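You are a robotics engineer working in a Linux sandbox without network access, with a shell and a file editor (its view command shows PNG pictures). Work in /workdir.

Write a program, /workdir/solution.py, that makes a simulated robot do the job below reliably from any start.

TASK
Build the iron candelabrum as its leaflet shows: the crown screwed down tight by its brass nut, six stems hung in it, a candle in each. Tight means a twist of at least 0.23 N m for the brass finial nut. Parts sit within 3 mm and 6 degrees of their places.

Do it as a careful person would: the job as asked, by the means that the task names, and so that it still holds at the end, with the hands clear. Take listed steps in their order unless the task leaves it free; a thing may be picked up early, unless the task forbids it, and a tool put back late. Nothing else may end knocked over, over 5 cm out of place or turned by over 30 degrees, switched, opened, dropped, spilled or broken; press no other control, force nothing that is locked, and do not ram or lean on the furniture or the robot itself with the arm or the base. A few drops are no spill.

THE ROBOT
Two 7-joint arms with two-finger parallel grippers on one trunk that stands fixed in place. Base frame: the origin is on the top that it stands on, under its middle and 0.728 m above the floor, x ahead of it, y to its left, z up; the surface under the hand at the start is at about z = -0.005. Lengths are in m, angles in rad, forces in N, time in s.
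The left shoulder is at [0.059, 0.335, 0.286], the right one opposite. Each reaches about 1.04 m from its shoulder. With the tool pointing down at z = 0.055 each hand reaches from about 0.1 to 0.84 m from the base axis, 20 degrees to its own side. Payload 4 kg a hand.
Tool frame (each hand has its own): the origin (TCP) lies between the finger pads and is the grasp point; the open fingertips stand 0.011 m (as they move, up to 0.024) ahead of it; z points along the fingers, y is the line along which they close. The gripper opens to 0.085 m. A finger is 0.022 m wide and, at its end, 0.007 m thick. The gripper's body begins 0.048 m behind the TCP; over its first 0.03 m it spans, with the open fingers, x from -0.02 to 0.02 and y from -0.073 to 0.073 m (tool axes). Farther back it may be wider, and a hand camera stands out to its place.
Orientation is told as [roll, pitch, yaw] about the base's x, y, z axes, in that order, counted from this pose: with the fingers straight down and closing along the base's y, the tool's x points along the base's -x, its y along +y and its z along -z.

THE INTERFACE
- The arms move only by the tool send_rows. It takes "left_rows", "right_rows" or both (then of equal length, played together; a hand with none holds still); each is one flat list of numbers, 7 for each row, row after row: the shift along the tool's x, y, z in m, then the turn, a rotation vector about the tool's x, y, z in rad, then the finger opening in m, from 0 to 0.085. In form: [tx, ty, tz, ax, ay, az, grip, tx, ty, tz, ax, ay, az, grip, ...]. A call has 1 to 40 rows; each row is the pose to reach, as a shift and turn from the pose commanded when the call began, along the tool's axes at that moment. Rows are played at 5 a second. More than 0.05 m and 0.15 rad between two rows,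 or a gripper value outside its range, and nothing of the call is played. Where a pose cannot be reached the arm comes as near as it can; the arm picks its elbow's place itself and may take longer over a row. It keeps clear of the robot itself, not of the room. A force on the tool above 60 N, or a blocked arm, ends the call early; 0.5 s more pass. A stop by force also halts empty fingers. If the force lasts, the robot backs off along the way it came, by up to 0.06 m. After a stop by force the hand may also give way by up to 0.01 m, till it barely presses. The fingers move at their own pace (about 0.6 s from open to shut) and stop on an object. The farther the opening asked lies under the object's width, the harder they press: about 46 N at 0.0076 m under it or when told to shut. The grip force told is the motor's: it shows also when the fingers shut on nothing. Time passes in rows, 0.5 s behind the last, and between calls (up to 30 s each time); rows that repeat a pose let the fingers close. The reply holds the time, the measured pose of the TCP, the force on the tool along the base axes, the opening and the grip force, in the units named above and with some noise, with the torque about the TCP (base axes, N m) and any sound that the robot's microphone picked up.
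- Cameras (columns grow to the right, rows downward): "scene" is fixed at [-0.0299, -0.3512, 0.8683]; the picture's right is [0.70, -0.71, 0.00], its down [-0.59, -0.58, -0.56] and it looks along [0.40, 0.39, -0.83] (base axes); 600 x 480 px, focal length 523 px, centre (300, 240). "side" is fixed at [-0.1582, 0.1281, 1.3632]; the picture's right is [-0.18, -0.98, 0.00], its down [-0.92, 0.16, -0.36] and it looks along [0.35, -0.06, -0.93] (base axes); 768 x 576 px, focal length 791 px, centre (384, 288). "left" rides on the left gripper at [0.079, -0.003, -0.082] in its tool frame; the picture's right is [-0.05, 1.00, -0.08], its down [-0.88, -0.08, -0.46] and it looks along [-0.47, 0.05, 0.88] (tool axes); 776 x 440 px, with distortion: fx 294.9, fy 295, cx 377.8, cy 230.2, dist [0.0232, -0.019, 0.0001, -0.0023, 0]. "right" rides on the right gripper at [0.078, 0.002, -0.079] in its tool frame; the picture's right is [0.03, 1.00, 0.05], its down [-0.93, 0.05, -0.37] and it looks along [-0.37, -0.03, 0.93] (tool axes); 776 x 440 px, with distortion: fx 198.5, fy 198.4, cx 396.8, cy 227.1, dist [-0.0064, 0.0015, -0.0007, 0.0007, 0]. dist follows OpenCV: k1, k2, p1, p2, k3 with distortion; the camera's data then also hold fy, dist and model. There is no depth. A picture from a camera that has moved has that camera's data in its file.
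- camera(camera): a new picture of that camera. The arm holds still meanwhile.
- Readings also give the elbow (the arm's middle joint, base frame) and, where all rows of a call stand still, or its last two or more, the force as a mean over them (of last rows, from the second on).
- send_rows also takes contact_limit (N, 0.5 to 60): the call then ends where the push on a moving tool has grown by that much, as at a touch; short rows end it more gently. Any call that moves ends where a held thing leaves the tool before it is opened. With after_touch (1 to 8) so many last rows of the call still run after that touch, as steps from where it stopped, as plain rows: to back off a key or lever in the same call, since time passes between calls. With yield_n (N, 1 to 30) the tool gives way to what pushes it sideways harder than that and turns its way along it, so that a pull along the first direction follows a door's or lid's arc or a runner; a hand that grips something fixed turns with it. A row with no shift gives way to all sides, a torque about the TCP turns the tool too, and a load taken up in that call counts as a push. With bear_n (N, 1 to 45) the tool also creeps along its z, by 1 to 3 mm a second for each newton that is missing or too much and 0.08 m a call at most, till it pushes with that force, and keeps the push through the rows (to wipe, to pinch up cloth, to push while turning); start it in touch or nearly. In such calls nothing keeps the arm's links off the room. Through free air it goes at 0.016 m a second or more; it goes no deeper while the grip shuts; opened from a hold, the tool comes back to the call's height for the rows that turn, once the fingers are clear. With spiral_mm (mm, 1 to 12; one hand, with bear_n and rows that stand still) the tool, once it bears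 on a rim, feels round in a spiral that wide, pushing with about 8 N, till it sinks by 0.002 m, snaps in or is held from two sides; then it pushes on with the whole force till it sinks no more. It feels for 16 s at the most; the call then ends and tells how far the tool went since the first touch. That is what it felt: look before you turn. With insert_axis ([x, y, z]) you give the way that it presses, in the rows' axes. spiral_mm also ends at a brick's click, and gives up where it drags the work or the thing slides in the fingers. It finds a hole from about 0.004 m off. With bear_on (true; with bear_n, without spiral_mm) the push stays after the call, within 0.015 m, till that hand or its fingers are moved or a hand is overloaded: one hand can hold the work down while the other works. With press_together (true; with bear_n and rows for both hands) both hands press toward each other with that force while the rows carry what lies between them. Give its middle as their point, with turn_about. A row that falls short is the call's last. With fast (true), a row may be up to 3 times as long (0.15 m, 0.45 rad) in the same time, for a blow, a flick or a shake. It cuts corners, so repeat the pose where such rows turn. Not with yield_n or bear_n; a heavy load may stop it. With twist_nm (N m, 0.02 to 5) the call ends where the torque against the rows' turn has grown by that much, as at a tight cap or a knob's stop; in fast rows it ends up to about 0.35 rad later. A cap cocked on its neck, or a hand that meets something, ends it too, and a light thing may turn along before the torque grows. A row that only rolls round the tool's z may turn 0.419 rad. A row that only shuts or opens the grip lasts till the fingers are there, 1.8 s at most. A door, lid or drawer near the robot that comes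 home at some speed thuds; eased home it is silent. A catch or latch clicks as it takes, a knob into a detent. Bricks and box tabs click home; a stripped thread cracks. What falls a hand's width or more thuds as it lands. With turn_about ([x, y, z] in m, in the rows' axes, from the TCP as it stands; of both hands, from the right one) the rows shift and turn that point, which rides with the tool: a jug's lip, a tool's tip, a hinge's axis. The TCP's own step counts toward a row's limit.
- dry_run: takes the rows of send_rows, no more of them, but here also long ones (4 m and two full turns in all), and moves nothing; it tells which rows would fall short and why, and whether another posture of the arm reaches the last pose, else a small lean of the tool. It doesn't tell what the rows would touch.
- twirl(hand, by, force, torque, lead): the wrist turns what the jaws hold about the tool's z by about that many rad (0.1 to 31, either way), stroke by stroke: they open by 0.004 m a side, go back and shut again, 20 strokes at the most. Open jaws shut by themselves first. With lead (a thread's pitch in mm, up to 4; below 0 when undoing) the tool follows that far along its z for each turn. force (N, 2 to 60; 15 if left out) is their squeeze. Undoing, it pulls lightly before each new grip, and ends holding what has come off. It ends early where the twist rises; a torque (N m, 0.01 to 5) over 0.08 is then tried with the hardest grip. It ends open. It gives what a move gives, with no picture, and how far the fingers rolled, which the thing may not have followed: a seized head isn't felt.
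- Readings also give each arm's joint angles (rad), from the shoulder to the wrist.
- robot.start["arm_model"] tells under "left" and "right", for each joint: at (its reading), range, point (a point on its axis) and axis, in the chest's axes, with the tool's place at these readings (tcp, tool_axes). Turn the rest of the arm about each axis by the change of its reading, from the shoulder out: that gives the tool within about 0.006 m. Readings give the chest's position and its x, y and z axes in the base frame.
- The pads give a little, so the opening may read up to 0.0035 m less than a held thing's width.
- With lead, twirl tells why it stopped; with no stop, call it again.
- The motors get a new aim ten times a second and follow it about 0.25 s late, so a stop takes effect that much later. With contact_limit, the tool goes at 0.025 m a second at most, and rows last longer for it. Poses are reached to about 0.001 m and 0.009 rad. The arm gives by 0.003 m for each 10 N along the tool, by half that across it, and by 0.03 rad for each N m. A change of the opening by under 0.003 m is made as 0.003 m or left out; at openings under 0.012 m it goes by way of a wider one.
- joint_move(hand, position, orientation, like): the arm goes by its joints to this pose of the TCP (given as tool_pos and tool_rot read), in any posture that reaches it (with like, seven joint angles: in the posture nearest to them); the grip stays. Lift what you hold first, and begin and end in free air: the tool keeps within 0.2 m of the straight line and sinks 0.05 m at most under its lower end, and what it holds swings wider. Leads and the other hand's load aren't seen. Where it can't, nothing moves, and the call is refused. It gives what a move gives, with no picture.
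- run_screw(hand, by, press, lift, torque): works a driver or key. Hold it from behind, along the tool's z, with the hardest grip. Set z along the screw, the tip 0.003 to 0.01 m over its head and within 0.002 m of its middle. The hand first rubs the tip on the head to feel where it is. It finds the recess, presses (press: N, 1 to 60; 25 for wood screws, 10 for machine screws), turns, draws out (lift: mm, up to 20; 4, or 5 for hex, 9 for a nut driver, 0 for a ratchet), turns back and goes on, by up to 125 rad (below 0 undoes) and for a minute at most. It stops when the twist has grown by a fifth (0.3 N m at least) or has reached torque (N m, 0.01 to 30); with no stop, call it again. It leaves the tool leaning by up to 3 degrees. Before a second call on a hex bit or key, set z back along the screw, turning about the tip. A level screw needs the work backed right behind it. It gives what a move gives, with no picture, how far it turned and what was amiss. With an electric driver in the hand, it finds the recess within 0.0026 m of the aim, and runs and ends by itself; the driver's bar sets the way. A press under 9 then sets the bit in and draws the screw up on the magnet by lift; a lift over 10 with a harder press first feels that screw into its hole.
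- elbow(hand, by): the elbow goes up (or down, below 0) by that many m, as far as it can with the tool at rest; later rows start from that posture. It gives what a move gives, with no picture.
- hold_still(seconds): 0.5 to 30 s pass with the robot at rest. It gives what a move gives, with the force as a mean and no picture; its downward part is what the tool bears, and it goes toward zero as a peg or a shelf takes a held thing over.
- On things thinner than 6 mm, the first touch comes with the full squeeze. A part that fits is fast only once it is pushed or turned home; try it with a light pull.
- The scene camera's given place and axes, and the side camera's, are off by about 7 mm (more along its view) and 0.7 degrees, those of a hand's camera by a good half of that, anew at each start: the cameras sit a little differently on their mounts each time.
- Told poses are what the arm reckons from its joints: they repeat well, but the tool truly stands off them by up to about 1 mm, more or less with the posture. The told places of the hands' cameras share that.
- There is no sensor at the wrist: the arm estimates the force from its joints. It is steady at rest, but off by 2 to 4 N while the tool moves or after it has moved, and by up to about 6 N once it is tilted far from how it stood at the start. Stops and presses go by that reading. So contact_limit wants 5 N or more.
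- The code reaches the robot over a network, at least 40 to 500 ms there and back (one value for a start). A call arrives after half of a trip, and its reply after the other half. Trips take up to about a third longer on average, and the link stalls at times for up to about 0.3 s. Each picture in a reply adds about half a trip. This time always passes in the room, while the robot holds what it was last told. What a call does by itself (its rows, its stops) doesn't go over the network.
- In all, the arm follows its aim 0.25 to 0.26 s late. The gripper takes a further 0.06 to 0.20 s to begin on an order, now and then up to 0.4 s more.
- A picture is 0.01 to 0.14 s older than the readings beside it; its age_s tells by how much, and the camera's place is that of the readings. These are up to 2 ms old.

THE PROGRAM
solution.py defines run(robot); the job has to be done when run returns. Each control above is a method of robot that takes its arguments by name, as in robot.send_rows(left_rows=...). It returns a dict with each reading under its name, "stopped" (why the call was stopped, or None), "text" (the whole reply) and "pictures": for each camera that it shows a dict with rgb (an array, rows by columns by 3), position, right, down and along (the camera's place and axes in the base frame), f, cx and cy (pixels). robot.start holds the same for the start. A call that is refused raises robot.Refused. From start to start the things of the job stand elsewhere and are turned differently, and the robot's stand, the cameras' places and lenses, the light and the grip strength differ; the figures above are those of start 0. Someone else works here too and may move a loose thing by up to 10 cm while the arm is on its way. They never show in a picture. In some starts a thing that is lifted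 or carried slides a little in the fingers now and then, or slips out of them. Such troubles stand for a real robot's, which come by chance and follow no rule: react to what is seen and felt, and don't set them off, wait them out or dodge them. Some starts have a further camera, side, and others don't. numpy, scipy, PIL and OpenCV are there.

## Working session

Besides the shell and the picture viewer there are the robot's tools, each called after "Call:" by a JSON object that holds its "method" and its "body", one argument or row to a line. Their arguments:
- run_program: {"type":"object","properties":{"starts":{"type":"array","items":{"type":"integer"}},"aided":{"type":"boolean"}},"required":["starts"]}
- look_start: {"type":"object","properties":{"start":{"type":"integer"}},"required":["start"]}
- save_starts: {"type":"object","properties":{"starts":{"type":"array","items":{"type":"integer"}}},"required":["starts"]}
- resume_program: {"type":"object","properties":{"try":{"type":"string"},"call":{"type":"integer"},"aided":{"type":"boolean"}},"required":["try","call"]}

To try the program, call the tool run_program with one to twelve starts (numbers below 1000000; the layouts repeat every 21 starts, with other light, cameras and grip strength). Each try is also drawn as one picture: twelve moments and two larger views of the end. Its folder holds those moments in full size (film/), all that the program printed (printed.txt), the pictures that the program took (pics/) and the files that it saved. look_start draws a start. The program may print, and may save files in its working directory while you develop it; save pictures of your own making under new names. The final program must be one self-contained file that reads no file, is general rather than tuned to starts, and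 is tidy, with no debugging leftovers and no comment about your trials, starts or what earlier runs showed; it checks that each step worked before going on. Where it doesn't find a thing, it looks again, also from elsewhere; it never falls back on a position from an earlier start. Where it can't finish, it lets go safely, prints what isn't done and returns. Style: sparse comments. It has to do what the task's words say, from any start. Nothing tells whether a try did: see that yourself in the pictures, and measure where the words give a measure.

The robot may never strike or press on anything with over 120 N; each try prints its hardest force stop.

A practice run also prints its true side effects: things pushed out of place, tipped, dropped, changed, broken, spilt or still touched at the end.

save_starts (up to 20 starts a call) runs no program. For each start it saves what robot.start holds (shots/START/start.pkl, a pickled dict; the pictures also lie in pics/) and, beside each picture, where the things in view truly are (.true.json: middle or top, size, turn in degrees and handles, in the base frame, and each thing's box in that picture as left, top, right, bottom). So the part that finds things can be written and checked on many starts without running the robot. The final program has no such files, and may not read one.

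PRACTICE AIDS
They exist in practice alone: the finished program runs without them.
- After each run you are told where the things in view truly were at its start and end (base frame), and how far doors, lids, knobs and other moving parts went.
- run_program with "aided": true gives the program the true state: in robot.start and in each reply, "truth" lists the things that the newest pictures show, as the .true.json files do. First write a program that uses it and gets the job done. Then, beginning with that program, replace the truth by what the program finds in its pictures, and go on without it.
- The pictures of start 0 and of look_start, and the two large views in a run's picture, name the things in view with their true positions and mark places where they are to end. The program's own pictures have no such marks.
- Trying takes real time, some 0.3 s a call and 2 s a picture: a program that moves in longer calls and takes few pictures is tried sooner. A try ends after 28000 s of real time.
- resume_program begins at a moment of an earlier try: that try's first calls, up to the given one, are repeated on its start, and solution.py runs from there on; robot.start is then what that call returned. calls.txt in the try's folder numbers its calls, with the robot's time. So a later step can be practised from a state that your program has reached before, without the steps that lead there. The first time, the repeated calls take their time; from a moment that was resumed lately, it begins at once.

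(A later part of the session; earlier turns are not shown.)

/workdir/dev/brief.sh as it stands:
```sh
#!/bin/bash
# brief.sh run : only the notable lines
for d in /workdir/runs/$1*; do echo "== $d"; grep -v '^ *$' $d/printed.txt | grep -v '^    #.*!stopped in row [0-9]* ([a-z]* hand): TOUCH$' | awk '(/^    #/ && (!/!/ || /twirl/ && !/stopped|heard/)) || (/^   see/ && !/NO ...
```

Call:
{"method": "run_program", "body": {
  "starts": [10,11,12,13,15,16,17,18],
  "aided": true
}}

```text
start 10: the program ran to its end; ended at 780 s after 257 calls; force stops 0; side effects: none; picture: runs/021_start10/film.png
truly, at the start (base frame, m): candelabrum foot middle [0.279, 0.087, 0.068], turned -114.0 degrees; iron crown ring middle [0.47, 0.404, 0.008], turned -21.0 degrees; iron candle stem middle [0.209, -0.097, 0.065], turned -134.0 degrees; thin dinner candle middle [0.153, 0.015, 0.046], turned -134.0 degrees; iron candle stem middle [0.161, -0.147, 0.065], turned -134.0 degrees; thin dinner candle middle [0.119, -0.019, 0.046], turned -134.0 degrees; iron candle stem middle [0.055, -0.159, 0.012], turned 102.0 degrees; thin dinner candle middle [0.086, -0.054, 0.046], turned -134.0 degrees; iron candle stem middle [0.303, -0.215, 0.012], turned 57.0 degrees; thin dinner candle middle [0.052, -0.089, 0.046], turned -134.0 degrees; iron candle stem middle [0.211, -0.195, 0.065], turned -134.0 degrees; thin dinner candle middle [0.018, -0.124, 0.046], turned -134.0 degrees; iron candle stem middle [0.162, -0.246, 0.065], turned -134.0 degrees; thin dinner candle middle [-0.016, -0.159, 0.046], turned -134.0 degrees; brass finial nut middle [0.257, 0.302, 0.01], turned 144.0 degrees; candelabrum leaflet middle [0.606, 0.045, 0.14], turned -134.0 degrees
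truly, at the end (base frame, m): candelabrum foot middle [0.279, 0.087, 0.068], turned -114.0 degrees; iron crown ring middle [0.279, 0.086, 0.129], turned -20.0 degrees; iron candle stem middle [0.384, 0.048, 0.109], turned -140.0 degrees; thin dinner candle middle [0.153, 0.015, 0.046], turned -134.0 degrees; iron candle stem middle [0.161, -0.147, 0.065], turned -134.0 degrees; thin dinner candle middle [0.119, -0.019, 0.046], turned -134.0 degrees; iron candle stem middle [0.055, -0.159, 0.012], turned 102.0 degrees; thin dinner candle middle [0.086, -0.054, 0.046], turned -134.0 degrees; iron candle stem middle [0.303, -0.215, 0.012], turned 57.0 degrees; thin dinner candle middle [0.052, -0.089, 0.046], turned -134.0 degrees; iron candle stem middle [0.211, -0.195, 0.065], turned -134.0 degrees; thin dinner candle middle [0.018, -0.124, 0.046], turned -134.0 degrees; iron candle stem middle [0.162, -0.246, 0.065], turned -134.0 degrees; thin dinner candle middle [-0.016, -0.159, 0.046], turned -134.0 degrees; brass finial nut middle [0.279, 0.087, 0.15], turned -179.0 degrees; candelabrum leaflet middle [0.606, 0.045, 0.14], turned -134.0 degrees

start 11: the program ran to its end; ended at 2014 s after 729 calls; force stops 0; side effects: water carafe tipped; water carafe was pushed out of place; picture: runs/021_start11/film.png
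truly, at the start (base frame, m): candelabrum foot middle [0.406, 0.197, 0.076], turned 166.0 degrees; iron crown ring middle [0.339, 0.449, 0.013], turned 179.0 degrees; iron candle stem middle [0.441, -0.077, 0.074], turned -93.0 degrees; thin dinner candle middle [0.296, -0.025, 0.053], turned -93.0 degrees; iron candle stem middle [0.437, -0.151, 0.074], turned -93.0 degrees; thin dinner candle middle [0.294, -0.076, 0.053], turned -93.0 degrees; iron candle stem middle [0.433, -0.224, 0.074], turned -93.0 degrees; thin dinner candle middle [0.291, -0.127, 0.053], turned -93.0 degrees; iron candle stem middle [0.611, -0.077, 0.018], turned -21.0 degrees; thin dinner candle middle [0.288, -0.178, 0.053], turned -93.0 degrees; iron candle stem middle [0.511, -0.155, 0.074], turned -93.0 degrees; thin dinner candle middle [0.285, -0.229, 0.053], turned -93.0 degrees; iron candle stem middle [0.605, -0.267, 0.018], turned 163.0 degrees; thin dinner candle middle [0.282, -0.28, 0.053], turned -93.0 degrees; brass finial nut middle [0.196, 0.252, 0.015], turned -49.0 degrees; candelabrum leaflet middle [0.65, 0.229, 0.133], turned -100.0 degrees
truly, at the end (base frame, m): candelabrum foot middle [0.324, 0.195, 0.076], turned 148.0 degrees; iron crown ring middle [0.324, 0.196, 0.141], turned 163.0 degrees; iron candle stem middle [0.436, 0.161, 0.12], turned -9.0 degrees; thin dinner candle middle [0.351, 0.081, 0.204], turned -77.0 degrees; iron candle stem middle [0.41, 0.275, 0.12], turned -26.0 degrees; thin dinner candle middle [0.436, 0.161, 0.204], turned -60.0 degrees; iron candle stem middle [0.351, 0.081, 0.12], turned -46.0 degrees; thin dinner candle middle [0.238, 0.115, 0.204], turned -77.0 degrees; iron candle stem middle [0.238, 0.115, 0.12], turned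 164.0 degrees; thin dinner candle middle [0.41, 0.275, 0.204], turned -47.0 degrees; iron candle stem middle [0.212, 0.23, 0.12], turned 12.0 degrees; thin dinner candle middle [0.298, 0.311, 0.204], turned 13.0 degrees; iron candle stem middle [0.298, 0.311, 0.12], turned 103.0 degrees; thin dinner candle middle [0.212, 0.231, 0.204], turned -137.0 degrees; brass finial nut middle [0.324, 0.195, 0.163], turned -126.0 degrees; candelabrum leaflet middle [0.558, 0.39, 0.133], turned -106.0 degrees

start 12: the program ran to its end; ended at 1394 s after 534 calls; force stops 0; side effects: none; picture: runs/021_start12/film.png
truly, at the start (base frame, m): candelabrum foot middle [0.292, -0.113, 0.065], turned -88.0 degrees; iron crown ring middle [0.206, 0.161, 0.008], turned -177.0 degrees; iron candle stem middle [0.406, -0.299, 0.062], turned -88.0 degrees; thin dinner candle middle [0.277, -0.263, 0.044], turned -88.0 degrees; iron candle stem middle [0.408, -0.366, 0.062], turned -88.0 degrees; thin dinner candle middle [0.279, -0.309, 0.044], turned -88.0 degrees; iron candle stem middle [0.34, -0.458, 0.023], turned -99.0 degrees; thin dinner candle middle [0.28, -0.356, 0.044], turned -88.0 degrees; iron candle stem middle [0.557, -0.298, 0.011], turned 30.0 degrees; thin dinner candle middle [0.282, -0.403, 0.044], turned -88.0 degrees; iron candle stem middle [0.475, -0.363, 0.062], turned -88.0 degrees; thin dinner candle middle [0.273, -0.44, 0.047], turned -105.0 degrees; iron candle stem middle [0.477, -0.431, 0.062], turned -88.0 degrees; thin dinner candle middle [0.285, -0.496, 0.044], turned -88.0 degrees; brass finial nut middle [0.322, 0.01, 0.009], turned -26.0 degrees; opened merlot bottle middle [0.641, -0.512, 0.146], turned 24.0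 degrees
truly, at the end (base frame, m): candelabrum foot middle [0.292, -0.114, 0.065], turned -106.0 degrees; iron crown ring middle [0.293, -0.113, 0.124], turned 162.0 degrees; iron candle stem middle [0.394, -0.145, 0.104], turned -59.0 degrees; thin dinner candle middle [0.316, -0.218, 0.181], turned -93.0 degrees; iron candle stem middle [0.372, -0.041, 0.104], turned -30.0 degrees; thin dinner candle middle [0.213, -0.186, 0.181], turned -92.0 degrees; iron candle stem middle [0.315, -0.218, 0.104], turned -173.0 degrees; thin dinner candle middle [0.395, -0.146, 0.181], turned -47.0 degrees; iron candle stem middle [0.212, -0.185, 0.104], turned -98.0 degrees; thin dinner candle middle [0.371, -0.042, 0.181], turned -17.0 degrees; iron candle stem middle [0.19, -0.081, 0.104], turned 45.0 degrees; thin dinner candle middle [0.19, -0.081, 0.181], turned -137.0 degrees; iron candle stem middle [0.269, -0.009, 0.104], turned 128.0 degrees; thin dinner candle middle [0.269, -0.009, 0.181], turned -63.0 degrees; brass finial nut middle [0.292, -0.114, 0.144], turned -148.0 degrees; candelabrum leaflet middle [0.544, 0.019, 0.122], turned -81.0 degrees

start 13: the program ran to its end; ended at 1025 s after 388 calls; force stops 0; side effects: the hand isn't clear of cb candle2; picture: runs/021_start13/film.png
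truly, at the start (base frame, m): candelabrum foot middle [0.351, 0.126, 0.069], turned -71.0 degrees; iron crown ring middle [0.262, 0.334, 0.011], turned 105.0 degrees; iron candle stem middle [0.345, -0.08, 0.066], turned -87.0 degrees; thin dinner candle middle [0.216, -0.047, 0.048], turned -87.0 degrees; iron candle stem middle [0.349, -0.147, 0.066], turned -87.0 degrees; thin dinner candle middle [0.218, -0.093, 0.048], turned -87.0 degrees; iron candle stem middle [0.352, -0.214, 0.066], turned -87.0 degrees; thin dinner candle middle [0.221, -0.14, 0.048], turned -87.0 degrees; iron candle stem middle [0.412, -0.076, 0.066], turned -87.0 degrees; thin dinner candle middle [0.224, -0.186, 0.048], turned -87.0 degrees; iron candle stem middle [0.416, -0.143, 0.066], turned -87.0 degrees; thin dinner candle middle [0.226, -0.233, 0.048], turned -87.0 degrees; iron candle stem middle [0.505, -0.199, 0.015], turned 82.0 degrees; thin dinner candle middle [0.229, -0.279, 0.048], turned -87.0 degrees; brass finial nut middle [0.083, 0.076, 0.013], turned 128.0 degrees; candelabrum leaflet middle [0.544, 0.182, 0.118], turned -86.0 degrees
truly, at the end (base frame, m): candelabrum foot middle [0.351, 0.126, 0.069], turned -71.0 degrees; iron crown ring middle [0.35, 0.126, 0.128], turned 60.0 degrees; iron candle stem middle [0.458, 0.127, 0.108], turned -89.0 degrees; thin dinner candle middle [0.297, 0.032, 0.185], turned -75.0 degrees; iron candle stem middle [0.297, 0.032, 0.108], turned -45.0 degrees; thin dinner candle middle [0.404, 0.033, 0.185], turned -59.0 degrees; iron candle stem middle [0.296, 0.219, 0.108], turned 15.0 degrees; thin dinner candle middle [0.458, 0.128, 0.185], turned -45.0 degrees; iron candle stem middle [0.403, 0.22, 0.108], turned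 -60.0 degrees; thin dinner candle middle [0.243, 0.124, 0.185], turned -105.0 degrees; iron candle stem middle [0.243, 0.125, 0.108], turned -141.0 degrees; thin dinner candle middle [0.404, 0.22, 0.185], turned -59.0 degrees; iron candle stem middle [0.404, 0.034, 0.108], turned 134.0 degrees; thin dinner candle middle [0.296, 0.218, 0.185], turned 10.0 degrees; brass finial nut middle [0.351, 0.126, 0.148], turned -88.0 degrees; candelabrum leaflet middle [0.544, 0.182, 0.118], turned -86.0 degrees

start 15: the program ran to its end; ended at 1528 s after 516 calls; force stops 0; side effects: none; picture: runs/021_start15/film.png
truly, at the start (base frame, m): candelabrum foot middle [0.29, 0.122, 0.061], turned -127.0 degrees; iron crown ring middle [0.254, 0.385, 0.004], turned -81.0 degrees; iron candle stem middle [0.316, -0.081, 0.058], turned -85.0 degrees; thin dinner candle middle [0.194, -0.05, 0.04], turned -85.0 degrees; iron candle stem middle [0.321, -0.147, 0.058], turned -85.0 degrees; thin dinner candle middle [0.198, -0.097, 0.04], turned -85.0 degrees; iron candle stem middle [0.256, -0.253, 0.019], turned -85.0 degrees; thin dinner candle middle [0.202, -0.143, 0.04], turned -85.0 degrees; iron candle stem middle [0.456, -0.069, 0.008], turned -14.0 degrees; thin dinner candle middle [0.205, -0.189, 0.04], turned -85.0 degrees; iron candle stem middle [0.461, -0.137, 0.008], turned -77.0 degrees; thin dinner candle middle [0.202, -0.229, 0.042], turned -95.0 degrees; iron candle stem middle [0.448, -0.228, 0.008], turned -160.0 degrees; thin dinner candle middle [0.207, -0.288, 0.041], turned -58.0 degrees; brass finial nut middle [0.032, 0.166, 0.006], turned -73.0 degrees; candelabrum leaflet middle [0.491, 0.24, 0.115], turned -82.0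 degrees
truly, at the end (base frame, m): candelabrum foot middle [0.242, 0.185, 0.061], turned -127.0 degrees; iron crown ring middle [0.243, 0.184, 0.12], turned -20.0 degrees; iron candle stem middle [0.161, 0.115, 0.1], turned -49.0 degrees; thin dinner candle middle [0.262, 0.079, 0.176], turned -61.0 degrees; iron candle stem middle [0.343, 0.148, 0.1], turned -77.0 degrees; thin dinner candle middle [0.343, 0.149, 0.176], turned -44.0 degrees; iron candle stem middle [0.261, 0.079, 0.1], turned 117.0 degrees; thin dinner candle middle [0.16, 0.115, 0.176], turned -65.0 degrees; iron candle stem middle [0.225, 0.29, 0.1], turned -164.0 degrees; thin dinner candle middle [0.325, 0.252, 0.176], turned -50.0 degrees; iron candle stem middle [0.325, 0.253, 0.1], turned 143.0 degrees; thin dinner candle middle [0.225, 0.29, 0.176], turned -85.0 degrees; iron candle stem middle [0.143, 0.221, 0.1], turned -86.0 degrees; thin dinner candle middle [0.143, 0.221, 0.176], turned -139.0 degrees; brass finial nut middle [0.242, 0.185, 0.139], turned -71.0 degrees; candelabrum leaflet middle [0.491, 0.24, 0.115], turned -82.0 degrees

start 16: the program ran to its end; ended at 1263 s after 441 calls; force stops 0; side effects: none; picture: runs/021_start16/film.png
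truly, at the start (base frame, m): candelabrum foot middle [0.32, 0.216, 0.072], turned -20.0 degrees; iron crown ring middle [0.384, 0.468, 0.011], turned -84.0 degrees; iron candle stem middle [0.401, -0.091, 0.07], turned -88.0 degrees; thin dinner candle middle [0.268, -0.053, 0.05], turned -88.0 degrees; iron candle stem middle [0.404, -0.162, 0.07], turned -88.0 degrees; thin dinner candle middle [0.269, -0.103, 0.05], turned -88.0 degrees; iron candle stem middle [0.406, -0.234, 0.07], turned -88.0 degrees; thin dinner candle middle [0.271, -0.153, 0.05], turned -88.0 degrees; iron candle stem middle [0.473, -0.088, 0.07], turned -88.0 degrees; thin dinner candle middle [0.273, -0.202, 0.05], turned -88.0 degrees; iron candle stem middle [0.476, -0.16, 0.07], turned -88.0 degrees; thin dinner candle middle [0.275, -0.252, 0.05], turned -88.0 degrees; iron candle stem middle [0.565, -0.193, 0.015], turned 99.0 degrees; thin dinner candle middle [0.276, -0.302, 0.05], turned -88.0 degrees; brass finial nut middle [0.186, 0.395, 0.013], turned -141.0 degrees; candelabrum leaflet middle [0.621, 0.088, 0.133], turned -89.0 degrees
truly, at the end (base frame, m): candelabrum foot middle [0.32, 0.217, 0.072], turned -29.0 degrees; iron crown ring middle [0.32, 0.217, 0.136], turned -100.0 degrees; iron candle stem middle [0.213, 0.177, 0.115], turned -54.0 degrees; thin dinner candle middle [0.301, 0.104, 0.196], turned -70.0 degrees; iron candle stem middle [0.428, 0.257, 0.115], turned 5.0 degrees; thin dinner candle middle [0.409, 0.143, 0.196], turned -55.0 degrees; iron candle stem middle [0.301, 0.104, 0.115], turned -39.0 degrees; thin dinner candle middle [0.428, 0.257, 0.196], turned -25.0 degrees; iron candle stem middle [0.409, 0.144, 0.115], turned -69.0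 degrees; thin dinner candle middle [0.213, 0.177, 0.196], turned -54.0 degrees; iron candle stem middle [0.233, 0.29, 0.115], turned -10.0 degrees; thin dinner candle middle [0.34, 0.33, 0.196], turned -40.0 degrees; iron candle stem middle [0.34, 0.33, 0.115], turned -156.0 degrees; thin dinner candle middle [0.233, 0.29, 0.196], turned -10.0 degrees; brass finial nut middle [0.32, 0.217, 0.157], turned 16.0 degrees; turned oak post middle [0.061, -0.621, 0.069], turned -88.0 degrees

start 17: the program ran to its end; ended at 1133 s after 425 calls; force stops 0; side effects: none; picture: runs/021_start17/film.png
truly, at the start (base frame, m): candelabrum foot middle [0.468, 0.014, 0.071], turned 161.0 degrees; iron crown ring middle [0.407, 0.33, 0.011], turned -94.0 degrees; iron candle stem middle [0.431, -0.112, 0.068], turned -94.0 degrees; thin dinner candle middle [0.304, -0.061, 0.049], turned -94.0 degrees; iron candle stem middle [0.335, -0.193, 0.028], turned -128.0 degrees; thin dinner candle middle [0.301, -0.11, 0.049], turned -94.0 degrees; iron candle stem middle [0.422, -0.251, 0.068], turned -94.0 degrees; thin dinner candle middle [0.295, -0.152, 0.05], turned -101.0 degrees; iron candle stem middle [0.5, -0.116, 0.068], turned -94.0 degrees; thin dinner candle middle [0.252, -0.228, 0.022], turned 12.0 degrees; iron candle stem middle [0.496, -0.186, 0.068], turned -94.0 degrees; thin dinner candle middle [0.291, -0.255, 0.049], turned -94.0 degrees; iron candle stem middle [0.491, -0.255, 0.068], turned -94.0 degrees; thin dinner candle middle [0.288, -0.303, 0.049], turned -94.0 degrees; brass finial nut middle [0.216, 0.259, 0.013], turned -107.0 degrees; candelabrum leaflet middle [0.663, 0.129, 0.117], turned -93.0 degrees
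truly, at the end (base frame, m): candelabrum foot middle [0.471, 0.039, 0.071], turned 161.0 degrees; iron crown ring middle [0.47, 0.04, 0.133], turned -120.0 degrees; iron candle stem middle [0.582, 0.039, 0.112], turned -76.0 degrees; thin dinner candle middle [0.415, -0.057, 0.192], turned -105.0 degrees; iron candle stem middle [0.359, 0.041, 0.112], turned 171.0 degrees; thin dinner candle middle [0.359, 0.042, 0.192], turned -90.0 degrees; iron candle stem middle [0.527, 0.136, 0.112], turned -105.0 degrees; thin dinner candle middle [0.526, -0.056, 0.192], turned -130.0 degrees; iron candle stem middle [0.415, -0.057, 0.112], turned -136.0 degrees; thin dinner candle middle [0.415, 0.138, 0.192], turned -115.0 degrees; iron candle stem middle [0.415, 0.137, 0.112], turned -30.0 degrees; thin dinner candle middle [0.582, 0.039, 0.192], turned -60.0 degrees; iron candle stem middle [0.526, -0.056, 0.112], turned -60.0 degrees; thin dinner candle middle [0.527, 0.136, 0.192], turned -45.0 degrees; brass finial nut middle [0.471, 0.039, 0.153], turned 119.0 degrees; candelabrum leaflet middle [0.663, 0.129, 0.117], turned -93.0 degrees

start 18: the program ran to its end; ended at 980 s after 390 calls; force stops 0; side effects: none; picture: runs/021_start18/film.png
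truly, at the start (base frame, m): candelabrum foot middle [0.411, -0.174, 0.065], turned 82.0 degrees; iron crown ring middle [0.255, 0.111, 0.008], turned 121.0 degrees; iron candle stem middle [0.441, -0.346, 0.062], turned -85.0 degrees; thin dinner candle middle [0.315, -0.317, 0.044], turned -85.0 degrees; iron candle stem middle [0.446, -0.412, 0.062], turned -85.0 degrees; thin dinner candle middle [0.319, -0.363, 0.044], turned -85.0 degrees; iron candle stem middle [0.452, -0.479, 0.062], turned -85.0 degrees; thin dinner candle middle [0.323, -0.409, 0.044], turned -85.0 degrees; iron candle stem middle [0.507, -0.341, 0.062], turned -85.0 degrees; thin dinner candle middle [0.327, -0.455, 0.044], turned -85.0 degrees; iron candle stem middle [0.589, -0.404, 0.012], turned -138.0 degrees; thin dinner candle middle [0.331, -0.501, 0.044], turned -85.0 degrees; iron candle stem middle [0.584, -0.477, 0.012], turned -93.0 degrees; thin dinner candle middle [0.335, -0.547, 0.044], turned -85.0 degrees; brass finial nut middle [0.235, -0.14, 0.01], turned -15.0 degrees; candelabrum leaflet middle [0.596, -0.056, 0.131], turned -87.0 degrees
truly, at the end (base frame, m): candelabrum foot middle [0.411, -0.174, 0.065], turned 80.0 degrees; iron crown ring middle [0.411, -0.174, 0.123], turned 68.0 degrees; iron candle stem middle [0.516, -0.158, 0.104], turned -66.0 degrees; thin dinner candle middle [0.517, -0.158, 0.18], turned -52.0 degrees; iron candle stem middle [0.345, -0.091, 0.104], turned -66.0 degrees; thin dinner candle middle [0.478, -0.257, 0.18], turned -67.0 degrees; iron candle stem middle [0.477, -0.257, 0.104], turned -52.0 degrees; thin dinner candle middle [0.307, -0.19, 0.18], turned -74.0 degrees; iron candle stem middle [0.306, -0.19, 0.104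], turned -21.0 degrees; thin dinner candle middle [0.346, -0.09, 0.18], turned -21.0 degrees; iron candle stem middle [0.704, -0.276, 0.012], turned 129.0 degrees; thin dinner candle middle [0.451, -0.074, 0.18], turned -21.0 degrees; iron candle stem middle [0.451, -0.075, 0.104], turned -41.0 degrees; thin dinner candle middle [0.335, -0.547, 0.044], turned -85.0 degrees; brass finial nut middle [0.411, -0.174, 0.143], turned 140.0 degrees; candelabrum leaflet middle [0.596, -0.056, 0.131], turned -87.0 degrees
```

```bash
cd /workdir && cat > dev/odd.sh <<'EOF'
#!/bin/bash
# odd.sh run [width]: only the unusual lines
/workdir/dev/brief.sh $1 ${2:-140} | grep -v "^ INSERT.*cost [0-5]\.\|^STEP\|^ GRASP.*cost [0-5]\.\|^ FOUND $\|^ FOUND missing \[\]\|^     [a-z]* \[.*missing \['nut', 'stem\|^ FOUND missing \['nut', 'stem\|twirl\|spiral_mm\|^ STEADY True" | uniq -c | sed 's/^ *1 //'
EOF
chmod +x dev/odd.sh; dev/odd.sh 021_start10;  dev/odd.sh 021_start11; dev/odd.sh 021_start18
```

```text
== /workdir/runs/021_start10
     candle [154.2 14.6 1.3] t0.3 m0.67 missing [] hints []
no free way for the right arm
 LAY nut [329.0 321.5 11.2] t90.0 right cost 6.0 lean 5 w31/49 way [0.0 0.0 60.0]
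      2 no free way for the right arm
 LAY nut [454.0 271.5 11.2] t90.0 right cost 5.7 lean 14 w31/48 way [0.0 0.0 60.0]
      2 no free way for the right arm
 LAY nut [319.0 325.7 11.2] t90.0 right cost 6.2 lean 15 w31/49 way [0.0 0.0 60.0]
      2 no free way for the right arm
 GRASP nut [318.6 326.8 11.3] t90.1 left cost 6.7 lean 45 w31/42 way [0.0 0.0 110.0]
no free way for the right arm
 LAY nut [314.9 335.7 11.3] t90.0 right cost 6.5 lean 15 w31/48 way [0.0 0.0 60.0]
      3 no free way for the right arm
 LAY nut [389.9 335.7 11.3] t90.0 right cost 6.5 lean 15 w31/49 way [0.0 0.0 60.0]
      3 no free way for the right arm
 LAY nut [264.9 385.7 11.3] t90.0 right cost 6.6 lean 15 w31/48 way [0.0 0.0 60.0]
      2 no free way for the right arm
Not done: 5 x stem not in place; 6 x candle not in place
END t780 cpu111 calls 257 pics 69
== /workdir/runs/021_start11
     candle [296.5 -24.3 5.2] t0.3 m0.62 missing [] hints []
 INSERT nut [406.1 197.3 147.3] t0.0 right cost 9.3 lean 75 w32/40 way [-0.0 -0.0 10.1]
 INSERT stem [309.1 132.4 61.6] t0.0 right cost 6.2 lean 45 w26/44 way [-0.0 -0.0 86.0]
 INSERT stem [396.2 314.8 61.2] t0.0 right cost 6.4 lean 44 w27/45 way [-0.0 -0.0 86.0]
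   see crown [406.6 199.3 126.9] t0.0 moved [0.0 0.0 0.0] m0.00 n1 NOT SEEN  TRUE [-0.6 -1.3 -0.1] t0
the crown is not where it should be
      5 no free way for the left arm
     nut [405.0 198.8 138.8] t1.9 m0.59 missing ['crown', 'stem'] hints ['[405.8 198.9 158.4]']
      2   REFUSED joint_move it found no way there; nothing moved {'hand': 'left', 'position': [-0.224, 0.258, 0.977], 'orientation': [3.045, 0.25, 
 FOUND missing ['crown', 'stem'] hints ['[405.8 198.8 158.4]']
      2 no free way for the left arm
  REFUSED joint_move it found no way there; nothing moved {'hand': 'left', 'position': [0.2, 0.162, 0.44], 'orientation': [-0.598, 0.144, 0.
      3 no free way for the left arm
 FOUND missing ['crown', 'stem'] hints ['[405.8 198.8 158.8]']
      2 no free way for the left arm
      3  FOUND missing ['crown', 'stem'] hints ['[405.8 198.8 158.8]']
 LAY stem [100.2 228.1 3.0] t75.6 right cost 7.0 lean 34 w27/45 way [0.0 0.0 60.0]
     stem [415.5 81.8 61.1] t0.2 m0.58 missing [] hints []
   see crown [405.8 198.9 127.4] t0.0 moved [0.3 0.9 0.0] m0.22 n1 NOT SEEN  TRUE [0.2 -0.9 -0.6] t0
the crown is not where it should be
     stem [416.6 81.6 61.1] t0.2 m0.61 missing [] hints []
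   see crown [406.5 199.4 126.8] t0.0 moved [-0.3 0.1 0.1] m0.28 n1 NOT SEEN  TRUE [-0.5 -1.4 0.0] t0
the crown is not where it should be
     stem [415.5 82.4 62.2] t0.4 m0.64 missing [] hints []
  REFUSED joint_move it found no way there; nothing moved {'hand': 'left', 'position': [0.397, 0.328, 0.296], 'orientation': [-0.009, 0.774,
  REFUSED joint_move it found no way there; nothing moved {'hand': 'left', 'position': [0.692, 0.383, 0.353], 'orientation': [-0.434, 0.878,
    #438 joint l t1345 [500.5 329.9 346.2] F [ 2.  2. -5.] w26.0 !stops so far: 1 !stopped (left hand): the arm was blocked
the left arm did not get there: stopped (left hand): the arm was blocked; the commanded pose is now the measured one
    #439 joint r t1349 [527.1 -493.4 357.9] F [-0.  1.  2.] w85.2 !stops so far: 1
    #440 joint r t1351 [624.9 -154.5 302.2] F [1. 2. 1.] w84.8 !stops so far: 1
    #441 joint r t1354 [476.4 198.4 238.3] F [ 6. -2.  1.] w85.2 !stops so far: 1
    #443 joint r t1359 [537.6 177.7 220.5] F [1. 1. 0.] w85.2 !stops so far: 1
    #445 joint r t1362 [378.2 126.9 289.8] F [ 1.  1. -0.] w85.2 !stops so far: 1
    #446 joint r t1366 [385.0 312.9 247.5] F [ 1.  1. -0.] w84.8 !stops so far: 1
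   see foot [406.1 198.6 -0.2] t0.0 moved [-2.1 7.0 0.0] m0.18 n2 NOT SEEN  TRUE [-82.1 -3.6 -0.8] t0
 FOUND missing ['foot', 'crown', 'nut', 'stem'] hints ['[331.3 193.3 31.2]']
    #448 joint r t1379 [172.2 253.9 501.9] F [1. 0. 1.] w85.2 !stops so far: 1
    #449 joint r t1384 [335.3 168.9 202.0] F [0. 0. 0.] w85.2 !stops so far: 1
    #451 joint r t1387 [346.9 195.8 261.3] F [ 0. -0. -0.] w85.2 !stops so far: 1
    #452 joint r t1390 [355.7 197.4 202.5] F [0. 1. 2.] w84.8 !stops so far: 1
    #454 joint r t1393 [325.1 199.1 253.2] F [ 1. -1. -0.] w85.2 !stops so far: 1
    #455 joint r t1396 [299.5 207.1 200.9] F [2. 1. 1.] w85.2 !stops so far: 1
    #457 joint r t1399 [287.8 148.3 251.8] F [ 1.  1. -1.] w85.2 !stops so far: 1
    #458 joint r t1400 [286.3 147.5 198.7] F [-2. -3. 12.] w85.6 !stops so far: 1
 FOUND missing ['foot', 'crown', 'nut', 'stem'] hints ['[324.0 196.1 31.1]']
    #460 joint r t1416 [384.7 -119.2 283.9] F [2. 1. 0.] w85.2 !stops so far: 1
    #461 joint r t1420 [443.0 -278.2 187.2] F [-1.  1.  1.] w85.2 !stops so far: 1
    #463 joint r t1424 [494.2 -272.4 192.6] F [1. 0. 2.] w84.8 !stops so far: 1
    #465 joint r t1426 [526.2 -148.2 224.7] F [ 2. -0.  2.] w84.8 !stops so far: 1
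    #467 joint r t1429 [471.2 -92.0 222.6] F [ 1. -0.  0.] w85.2 !stops so far: 1
    #469 joint r t1432 [382.8 -74.1 193.9] F [ 1. -0. -1.] w85.2 !stops so far: 1
 FOUND missing ['foot', 'crown', 'nut', 'stem'] hints ['[324.0 196.1 31.1]']
    #471 joint r t1453 [234.8 -110.6 218.6] F [ 2.  0. -0.] w85.2 !stops so far: 1
    #473 joint r t1464 [338.4 -282.1 178.3] F [1. 0. 0.] w84.8 !stops so far: 1
    #475 joint r t1467 [412.5 -166.9 189.8] F [2. 0. 2.] w85.2 !stops so far: 1
    #477 joint r t1471 [364.1 -57.1 191.7] F [ 2. -0.  0.] w85.2 !stops so far: 1
    #479 joint r t1472 [365.5 -57.7 252.6] F [ 1. -1. -0.] w85.2 !stops so far: 1
    #480 joint r t1476 [238.3 -31.2 184.0] F [2. 0. 1.] w85.2 !stops so far: 1
 FOUND missing ['foot', 'crown', 'nut', 'stem'] hints ['[324.0 196.1 31.1]']
    #482 joint r t1499 [368.9 -448.8 320.9] F [2. 1. 1.] w85.2 !stops so far: 1
    #483 joint r t1504 [14.2 -596.2 456.4] F [ 1. -1.  1.] w85.2 !stops so far: 1
  REFUSED joint_move it found no way there; nothing moved {'hand': 'left', 'position': [0.649, 0.247, 0.557], 'orientation': [-1.314, -0.341
    #484 joint l t1507 [651.8 269.1 467.9] F [ 0.  3. -3.] w26.0 !stops so far: 1
  REFUSED joint_move it found no way there; nothing moved {'hand': 'left', 'position': [0.649, 0.247, 0.557], 'orientation': [-1.314, -0.341
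    #485 joint l t1509 [668.5 252.7 528.3] F [-0.  3. -6.] w26.0 !stops so far: 1
    #486 joint l t1511 [648.7 246.8 558.8] F [ 2.  3. -3.] w26.0 !stops so far: 1
  REFUSED joint_move it found no way there; nothing moved {'hand': 'left', 'position': [0.28, 0.2, 0.41], 'orientation': [0.0, -0.384, 0.0],
  REFUSED joint_move it found no way there; nothing moved {'hand': 'left', 'position': [0.527, 0.227, 0.516], 'orientation': [-0.856, -0.712
    #487 joint l t1513 [602.7 239.4 556.0] F [-0.  3. -3.] w26.0 !stops so far: 1
    #488 joint l t1515 [527.2 226.5 515.9] F [ 2.  3. -4.] w26.0 !stops so far: 1
    #489 joint l t1518 [280.1 199.8 409.7] F [ 1.  1. -5.] w26.0 !stops so far: 1
    #491 joint r t1523 [273.8 -477.4 431.7] F [ 1. -1.  1.] w85.2 !stops so far: 1
    #492 joint r t1527 [280.4 -200.3 409.6] F [ 2. -0. -1.] w85.2 !stops so far: 1
    #494 joint r t1531 [272.9 -478.0 431.1] F [ 2.  1. -1.] w85.2 !stops so far: 1
    #495 joint r t1535 [14.5 -596.7 455.6] F [ 3. -0.  1.] w85.2 !stops so far: 1
    #496 joint l t1536 [239.9 300.6 409.9] F [-1.  0. -3.] w26.0 !stops so far: 1
    #498 joint r t1544 [240.5 -299.7 409.8] F [ 1. -2.  0.] w85.2 !stops so far: 1
    #500 joint r t1551 [14.4 -596.8 455.4] F [3. 0. 1.] w85.2 !stops so far: 1
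    #501 joint l t1554 [200.7 219.6 410.0] F [-1.  2. -5.] w26.0 !stops so far: 1
    #503 joint r t1558 [250.3 -449.7 430.3] F [1. 0. 0.] w85.2 !stops so far: 1
    #504 joint r t1563 [200.1 -220.0 409.7] F [ 3. -1.  0.] w85.2 !stops so far: 1
    #506 joint r t1568 [249.6 -449.2 430.5] F [1. 2. 1.] w85.2 !stops so far: 1
    #507 joint r t1572 [14.7 -596.7 455.5] F [ 2. -1.  0.] w85.2 !stops so far: 1
    #508 joint l t1576 [269.7 149.9 409.6] F [-1. -0. -5.] w26.0 !stops so far: 1
    #510 joint r t1580 [299.3 -465.3 432.5] F [1. 0. 0.] w84.8 !stops so far: 1
    #511 joint r t1583 [270.0 -149.5 410.1] F [ 3. -1.  1.] w85.2 !stops so far: 1
    #513 joint r t1588 [299.0 -465.7 432.9] F [ 1.  0. -0.] w85.2 !stops so far: 1
    #514 joint r t1591 [14.6 -596.0 455.8] F [ 2. -2.  1.] w85.2 !stops so far: 1
    #515 joint l t1594 [379.5 160.2 409.9] F [-0.  0. -5.] w26.0 !stops so far: 1
    #517 joint r t1598 [319.0 -512.6 433.1] F [1. 0. 0.] w85.2 !stops so far: 1
    #518 joint r t1602 [380.0 -160.5 409.8] F [ 1. -0.  1.] w85.2 !stops so far: 1
    #520 joint r t1606 [318.4 -513.2 433.4] F [1. 1. 1.] w85.2 !stops so far: 1
    #521 joint r t1609 [14.6 -596.6 455.5] F [ 1. -1.  0.] w85.2 !stops so far: 1
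    #522 joint l t1613 [440.0 270.2 409.8] F [-1.  0. -5.] w26.0 !stops so far: 1
    #524 joint r t1617 [291.6 -563.7 434.4] F [ 1. -1.  0.] w85.2 !stops so far: 1
    #525 joint r t1621 [440.3 -270.1 409.7] F [-0. -0.  0.] w85.2 !stops so far: 1
    #527 joint r t1624 [290.4 -564.6 434.6] F [1. 1. 1.] w85.2 !stops so far: 1
    #528 joint r t1628 [14.2 -596.5 456.3] F [2. 0. 0.] w85.2 !stops so far: 1
    #529 joint l t1630 [399.8 399.9 410.3] F [ 2.  1. -4.] w26.0 !stops so far: 1
    #531 joint r t1635 [400.5 -400.3 410.0] F [ 1.  0. -0.] w85.2 !stops so far: 1
    #533 joint r t1639 [14.3 -596.4 456.0] F [4. 0. 0.] w85.2 !stops so far: 1
    #534 joint l t1641 [320.0 520.1 410.1] F [-0.  1. -4.] w26.0 !stops so far: 1
    #536 joint r t1645 [320.6 -520.0 410.3] F [ 1. -0.  2.] w85.2 !stops so far: 1
     stem [436.6 160.9 60.3] t0.1 m0.43 missing [] hints []
    #538 joint r t1656 [14.4 -596.1 455.7] F [0. 0. 1.] w84.8 !stops so far: 1
    #539 joint l t1664 [298.7 322.6 295.7] F [ 1.  2. -3.] w26.0 !stops so far: 1
    #541 send_ l t1666 [297.7 324.0 276.5] F [ 1.  1. -3.] w26.0 contact_limit=7 !stops so far: 1
    #543 send_ l t1667 [297.6 323.8 271.6] F [-1.  1. -2.] w26.0 contact_limit=7 !stops so far: 1
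the stem did not find its seat
  askew stem [304.5 284.5 101.4] t7.8 m 0.31 0.30 0.36 0.61  TRUE [-6.4 -1.4 58.6] t24
    #546 send_ l t1682 [302.8 313.5 295.4] F [ 1.  3. -4.] w26.0 !stops so far: 1
    #547 send_ l t1683 [298.9 322.2 295.1] F [ 2.  1. -3.] w26.0 !stops so far: 1
    #548 joint r t1688 [490.4 -448.4 439.9] F [-0. -2.  1.] w84.8 !stops so far: 1
    #549 joint r t1691 [530.0 -82.9 420.7] F [ 1. -1. -1.] w85.2 !stops so far: 1
    #550 joint r t1693 [258.1 250.0 394.7] F [3. 1. 1.] w85.2 !stops so far: 1
    #552 joint r t1697 [209.4 238.7 362.9] F [ 1.  1. -0.] w85.2 !stops so far: 1
 INSPECTED stem [299.5 262.8 185.1] t25.7 slid [41.4 -2.1 23.0] m 0.19 0.51 0.51  TRUE [-0.2 -0.2 0.1] t26
    #555 joint r t1702 [529.7 -124.8 386.5] F [ 1.  0. -2.] w85.2 !stops so far: 1
    #556 joint r t1705 [451.9 -503.0 398.2] F [2. 1. 0.] w84.8 !stops so far: 1
    #557 joint r t1710 [14.0 -596.3 455.7] F [ 2. -1.  0.] w85.2 !stops so far: 1
    #558 joint l t1712 [299.4 321.4 355.5] F [ 2.  2. -4.] w26.0 !stops so far: 1
    #559 joint l t1717 [256.9 480.1 98.3] F [-1.  1. -3.] w26.0 !stops so far: 1
 LAY stem [175.2 391.9 3.0] t75.6 left cost 8.2 lean 63 w26/36 way [0.0 0.0 60.0]
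    #561 send_ l t1719 [256.9 479.0 63.4] F [-0.  3. -1.] w26.0 !stops so far: 1
    #563 send_ l t1723 [256.9 479.1 37.6] F [ 0.  1. -2.] w35.6 !stops so far: 1
    #564 send_ l t1725 [290.3 537.5 71.4] F [-1.  1. -3.] w35.6 !stops so far: 1
    #566 send_ l t1727 [290.3 537.4 71.3] F [-1.  1. -3.] w44.4 !stops so far: 1
    #567 joint l t1730 [288.4 523.0 92.5] F [-0.  3. -4.] w44.4 !stops so far: 1
    #569 send_ l t1732 [271.1 497.0 65.5] F [ 1.  1. -0.] w44.4 contact_limit=8 !stops so far: 1
    #571 send_ l t1735 [257.4 477.2 41.5] F [-1.  2. -2.] w44.4 contact_limit=8 !stops so far: 1
    #572 send_ l t1736 [257.5 477.3 41.5] F [-1.  2. -2.] w26.0 !stops so far: 1
    #573 send_ l t1742 [258.0 477.6 152.0] F [ 1.  1. -3.] w26.0 contact_limit=15 !stops so far: 1
    #574 joint l t1749 [301.3 318.4 296.8] F [-1.  2. -2.] w26.0 !stops so far: 1
    #576 send_ l t1751 [301.7 317.8 277.8] F [ 0.  1. -1.] w26.0 contact_limit=7 !stops so far: 1
    #578 send_ l t1752 [302.1 317.8 272.9] F [-0.  1. -2.] w26.0 contact_limit=7 !stops so far: 1
    #580 send_ l t1759 [301.9 317.7 185.8] F [-1.  1. -2.] w44.4 !stops so far: 1
    #581 send_ l t1762 [321.2 349.8 250.6] F [ 1.  0. -3.] w44.4 !stops so far: 1
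    #583 send_ l t1763 [321.1 349.7 250.3] F [ 1.  0. -3.] w38.4 !stops so far: 1
    #584 joint l t1767 [368.8 195.9 338.4] F [-1.  2. -3.] w38.4 !stops so far: 1
    #585 joint l t1771 [295.9 -25.4 165.6] F [-0.  3. -2.] w38.4 !stops so far: 1
    #587 send_ l t1774 [297.4 -24.7 124.1] F [-1.  3. -1.] w38.4 contact_limit=8 !stops so far: 1
    #589 send_ l t1776 [295.5 -25.3 90.5] F [-1.  1. -1.] w38.4 contact_limit=8 !stops so far: 1
    #590 send_ l t1777 [295.5 -25.2 90.5] F [-1.  1. -1.] w20.4 !stops so far: 1
    #591 send_ l t1779 [295.8 -25.8 117.2] F [ 1.  1. -4.] w20.4 contact_limit=15 !stops so far: 1
    #592 send_ l t1783 [294.9 -24.7 192.2] F [-0.  1. -4.] w20.4 contact_limit=15 !stops so far: 1
    #593 joint l t1785 [351.1 82.2 292.7] F [-0.  0. -4.] w20.4 !stops so far: 1
    #595 send_ l t1787 [350.3 79.5 271.7] F [ 0.  0. -0.] w20.4 contact_limit=7 !stops so far: 1
    #597 send_ l t1788 [350.9 81.4 267.8] F [ 1.  1. -0.] w20.4 contact_limit=7 !stops so far: 1
    #599 send_ l t1794 [351.1 81.3 240.7] F [-1.  2.  5.] w20.4 bear_n=6 !stops so far: 1
    #600 send_ l t1796 [351.1 81.4 240.7] F [-0.  1. -1.] w38.0 !stops so far: 1
    #601 send_ l t1799 [350.4 81.1 312.3] F [-0.  1. -3.] w38.0 !stops so far: 1
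    #603 send_ l t1800 [350.3 81.2 312.1] F [-0.  1. -3.] w38.0 !stops so far: 1
    #604 joint l t1802 [293.7 -75.8 168.3] F [-1.  1. -1.] w38.0 !stops so far: 1
    #606 send_ l t1805 [293.4 -77.4 127.8] F [ 0.  1. -3.] w38.0 contact_limit=8 !stops so far: 1
    #608 send_ l t1807 [293.2 -77.4 93.8] F [ 1.  1. -1.] w38.0 contact_limit=8 !stops so far: 1
    #609 send_ l t1809 [293.1 -77.4 94.0] F [ 1.  1. -0.] w20.4 !stops so far: 1
    #610 send_ l t1811 [294.2 -77.9 119.9] F [ 0.  2. -4.] w20.4 contact_limit=15 !stops so far: 1
    #611 send_ l t1815 [292.0 -77.1 195.2] F [ 0.  1. -3.] w20.4 contact_limit=15 !stops so far: 1
    #612 joint l t1818 [436.4 162.2 293.1] F [-1. -0. -2.] w20.4 !stops so far: 1
    #614 send_ l t1819 [434.5 161.4 272.9] F [ 0.  1. -1.] w20.4 contact_limit=7 !stops so far: 1
    #616 send_ l t1820 [436.1 161.6 268.3] F [-1.  2. -0.] w20.4 contact_limit=7 !stops so far: 1
    #618 send_ l t1827 [435.9 161.2 244.3] F [-1.  3.  6.] w20.4 bear_n=6 !stops so far: 1
    #619 send_ l t1829 [436.4 160.4 244.3] F [-2.  2. 12.] w20.4 bear_n=12 !stops so far: 1
    #620 send_ l t1832 [437.1 160.0 243.9] F [-1.  1. 20.] w20.4 bear_n=20 !stops so far: 1
    #621 send_ l t1834 [436.8 160.1 244.0] F [ 1.  2. -1.] w38.0 !stops so far: 1
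    #622 send_ l t1836 [435.7 161.1 308.1] F [ 0.  2. -2.] w38.0 !stops so far: 1
    #623 send_ l t1837 [437.7 159.7 318.2] F [ 1.  2. -2.] w38.0 !stops so far: 1
    #625 send_ l t1839 [437.7 159.7 318.2] F [ 1.  2. -2.] w38.0 !stops so far: 1
    #626 joint l t1841 [290.4 -127.5 164.6] F [ 1.  2. -2.] w38.0 !stops so far: 1
    #628 send_ l t1844 [291.0 -127.2 124.5] F [-1.  0. -1.] w38.0 contact_limit=8 !stops so far: 1
    #630 send_ l t1846 [290.8 -126.6 90.4] F [-1.  2. -0.] w38.0 contact_limit=8 !stops so far: 1
    #631 send_ l t1848 [290.8 -126.6 90.5] F [-1.  2. -0.] w20.4 !stops so far: 1
    #632 send_ l t1850 [290.7 -126.5 117.1] F [-0.  1. -2.] w20.4 contact_limit=15 !stops so far: 1
    #633 send_ l t1853 [290.9 -127.0 192.0] F [ 0.  1. -2.] w20.4 contact_limit=15 !stops so far: 1
    #634 joint l t1856 [237.9 117.2 292.1] F [ 0.  0. -2.] w20.4 !stops so far: 1
    #636 send_ l t1858 [238.6 116.2 273.2] F [-0.  1. -1.] w20.4 contact_limit=7 !stops so far: 1
    #638 send_ l t1859 [237.4 115.4 268.7] F [ 1.  2. -1.] w20.4 contact_limit=7 !stops so far: 1
    #639 send_ l t1860 [238.9 115.6 267.4] F [ 0.  2. -1.] w20.4 contact_limit=7 !stops so far: 1
    #640 send_ l t1861 [237.7 115.3 268.7] F [-0.  2. -1.] w20.4 contact_limit=7 !stops so far: 1
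    #642 send_ l t1867 [238.2 115.5 240.7] F [-2.  4.  5.] w20.4 bear_n=6 !stops so far: 1
    #643 send_ l t1869 [238.1 115.6 240.7] F [-1.  2. -3.] w39.2 !stops so far: 1
    #644 send_ l t1871 [238.4 116.3 312.2] F [-0.  1. -3.] w39.2 !stops so far: 1
    #646 send_ l t1873 [238.3 116.3 312.0] F [-1.  1. -3.] w39.2 !stops so far: 1
    #647 joint l t1876 [287.1 -178.5 165.0] F [-1.  1. -1.] w39.2 !stops so far: 1
    #649 send_ l t1878 [288.0 -177.7 125.0] F [-0.  1. -1.] w39.2 contact_limit=8 !stops so far: 1
    #651 send_ l t1881 [288.6 -178.5 90.1] F [ 1.  2. -2.] w39.2 contact_limit=8 !stops so far: 1
    #652 send_ l t1882 [288.7 -178.6 90.3] F [ 1.  2. -2.] w20.4 !stops so far: 1
    #653 send_ l t1884 [288.6 -178.0 117.3] F [ 0.  1. -4.] w20.4 contact_limit=15 !stops so far: 1
    #654 send_ l t1888 [289.0 -179.1 191.7] F [-0.  0. -1.] w20.4 contact_limit=15 !stops so far: 1
    #655 joint l t1891 [409.8 276.5 432.2] F [ 1.  2. -2.] w20.4 !stops so far: 1
    #656 joint l t1894 [409.8 276.0 291.5] F [ 0.  1. -2.] w20.4 !stops so far: 1
    #658 send_ l t1895 [410.6 276.3 273.0] F [-1. -0. -1.] w20.4 contact_limit=7 !stops so far: 1
    #660 send_ l t1897 [409.9 274.9 267.6] F [ 1.  0. -1.] w20.4 contact_limit=7 !stops so far: 1
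    #662 send_ l t1903 [410.4 275.3 240.5] F [-1.  1.  6.] w20.4 bear_n=6 !stops so far: 1
    #663 send_ l t1905 [410.4 275.4 240.5] F [ 1.  1. -1.] w38.0 !stops so far: 1
    #664 send_ l t1907 [409.4 275.6 312.3] F [-0.  1. -2.] w38.0 !stops so far: 1
    #666 send_ l t1909 [409.4 275.6 312.1] F [-0.  1. -2.] w38.0 !stops so far: 1
    #667 joint l t1912 [284.5 -229.5 165.0] F [1. 1. 0.] w38.0 !stops so far: 1
    #669 send_ l t1915 [285.2 -229.2 124.9] F [-2.  0. -2.] w38.0 contact_limit=8 !stops so far: 1
    #671 send_ l t1917 [285.2 -228.9 90.5] F [-0. -1. -1.] w38.0 contact_limit=8 !stops so far: 1
    #672 send_ l t1919 [285.1 -229.2 91.7] F [0. 0. 1.] w20.4 !stops so far: 1
    #673 send_ l t1921 [285.2 -229.0 117.4] F [-1.  0. -3.] w20.4 contact_limit=15 !stops so far: 1
    #674 send_ l t1925 [285.7 -228.9 193.3] F [ 0.  1. -4.] w20.4 contact_limit=15 !stops so far: 1
    #675 joint l t1927 [410.4 72.6 285.2] F [-0.  1. -2.] w20.4 !stops so far: 1
    #676 joint l t1930 [297.3 311.9 293.1] F [-1. -1. -2.] w20.4 !stops so far: 1
    #678 send_ l t1931 [297.7 310.5 275.4] F [-0.  2. -0.] w20.4 contact_limit=7 !stops so far: 1
    #680 send_ l t1933 [296.8 310.4 270.0] F [-0.  1. -1.] w20.4 contact_limit=7 !stops so far: 1
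    #682 send_ l t1939 [296.9 311.1 242.0] F [-1.  0.  6.] w20.4 bear_n=6 !stops so far: 1
    #683 send_ l t1941 [296.8 311.0 242.0] F [-1.  0.  1.] w39.2 !stops so far: 1
    #684 send_ l t1943 [296.6 311.1 315.3] F [ 1.  2. -2.] w39.2 !stops so far: 1
    #686 send_ l t1945 [296.5 311.1 315.1] F [ 1.  2. -2.] w39.2 !stops so far: 1
    #687 joint l t1948 [431.5 45.7 300.1] F [-1.  0. -3.] w39.2 !stops so far: 1
    #688 joint l t1950 [281.4 -281.1 165.6] F [-0.  2. -0.] w39.2 !stops so far: 1
    #690 send_ l t1953 [283.1 -280.0 124.8] F [-1.  1. -1.] w39.2 contact_limit=8 !stops so far: 1
    #692 send_ l t1955 [283.5 -280.7 91.3] F [-0.  0. -1.] w39.2 contact_limit=8 !stops so far: 1
    #693 send_ l t1957 [283.5 -280.6 91.2] F [-0.  0. -1.] w20.0 !stops so far: 1
    #694 send_ l t1959 [283.4 -281.1 118.2] F [ 0.  1. -3.] w20.0 contact_limit=15 !stops so far: 1
    #695 send_ l t1962 [284.1 -280.6 193.1] F [ 1.  2. -3.] w20.0 contact_limit=15 !stops so far: 1
    #696 joint l t1967 [212.5 233.0 292.2] F [-0.  0. -0.] w20.0 !stops so far: 1
    #698 send_ l t1969 [211.2 230.3 273.2] F [ 1.  1. -2.] w20.0 contact_limit=7 !stops so far: 1
    #700 send_ l t1970 [211.9 230.2 268.4] F [1. 2. 0.] w20.0 contact_limit=7 !stops so far: 1
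    #702 send_ l t1977 [212.2 230.6 241.6] F [-0.  2.  3.] w20.0 bear_n=6 !stops so far: 1
    #703 send_ l t1979 [212.1 230.5 241.6] F [ 1.  2. -2.] w38.0 !stops so far: 1
    #704 send_ l t1981 [212.3 231.8 314.0] F [ 0.  1. -3.] w38.0 !stops so far: 1
    #706 send_ l t1982 [212.3 231.8 313.8] F [ 0.  1. -3.] w85.2 !stops so far: 1
    #707 joint l t1986 [456.1 127.2 254.8] F [-1.  1. -2.] w85.2 !stops so far: 1
    #709 joint l t1988 [476.5 181.5 308.8] F [-1.  0. -1.] w85.2 !stops so far: 1
    #710 joint l t1989 [495.7 236.1 250.3] F [-0.  2. -2.] w85.2 !stops so far: 1
    #712 joint l t1992 [458.6 259.2 399.2] F [ 0.  1. -2.] w85.2 !stops so far: 1
    #713 joint l t1995 [411.8 279.5 256.7] F [ 2.  1. -2.] w85.2 !stops so far: 1
    #715 joint l t1999 [378.2 259.9 399.5] F [ 2.  2. -3.] w85.2 !stops so far: 1
    #716 joint l t2002 [343.7 246.2 258.0] F [-1.  2. -2.] w85.2 !stops so far: 1
    #718 joint l t2008 [324.1 215.4 485.9] F [ 1.  2. -2.] w85.2 !stops so far: 1
    #719 joint l t2014 [321.6 164.9 253.7] F [ 1.  3. -1.] w85.2 !stops so far: 1
The candelabrum is built.
END t2014 cpu266 calls 720 pics 203
== /workdir/runs/021_start18
     candle [316.0 -317.0 0.1] t0.7 m0.56 missing [] hints []
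    #56 send_ r t136 [316.3 148.3 61.6] F [ 3. -1.  0.] w0.0 contact_limit=15 !stopped in row 9 (right hand): the held thing left the tool
the crown slipped out of the right hand
     crown [258.1 112.5 -5.5] t0.0 m0.65 missing [] hints []
 LAY nut [248.4 50.6 9.4] t90.0 right cost 6.1 lean 6 w29/47 way [0.0 0.0 60.0]
    #231 joint r t655 [632.0 -391.9 184.2] F [ 2.  1. -1.] w0.0 !stopped (right hand): the held thing left the tool
the stem slipped out of the right hand
     stem [654.3 -270.2 -3.7] t75.6 m0.46 missing [] hints []
 INSERT stem [451.0 -75.0 50.4] t0.0 right cost 6.3 lean 45 w24/42 way [-0.0 0.0 78.1]
Not done: 1 x stem not in place; 1 x candle not in place
END t980 cpu101 calls 390 pics 113
```

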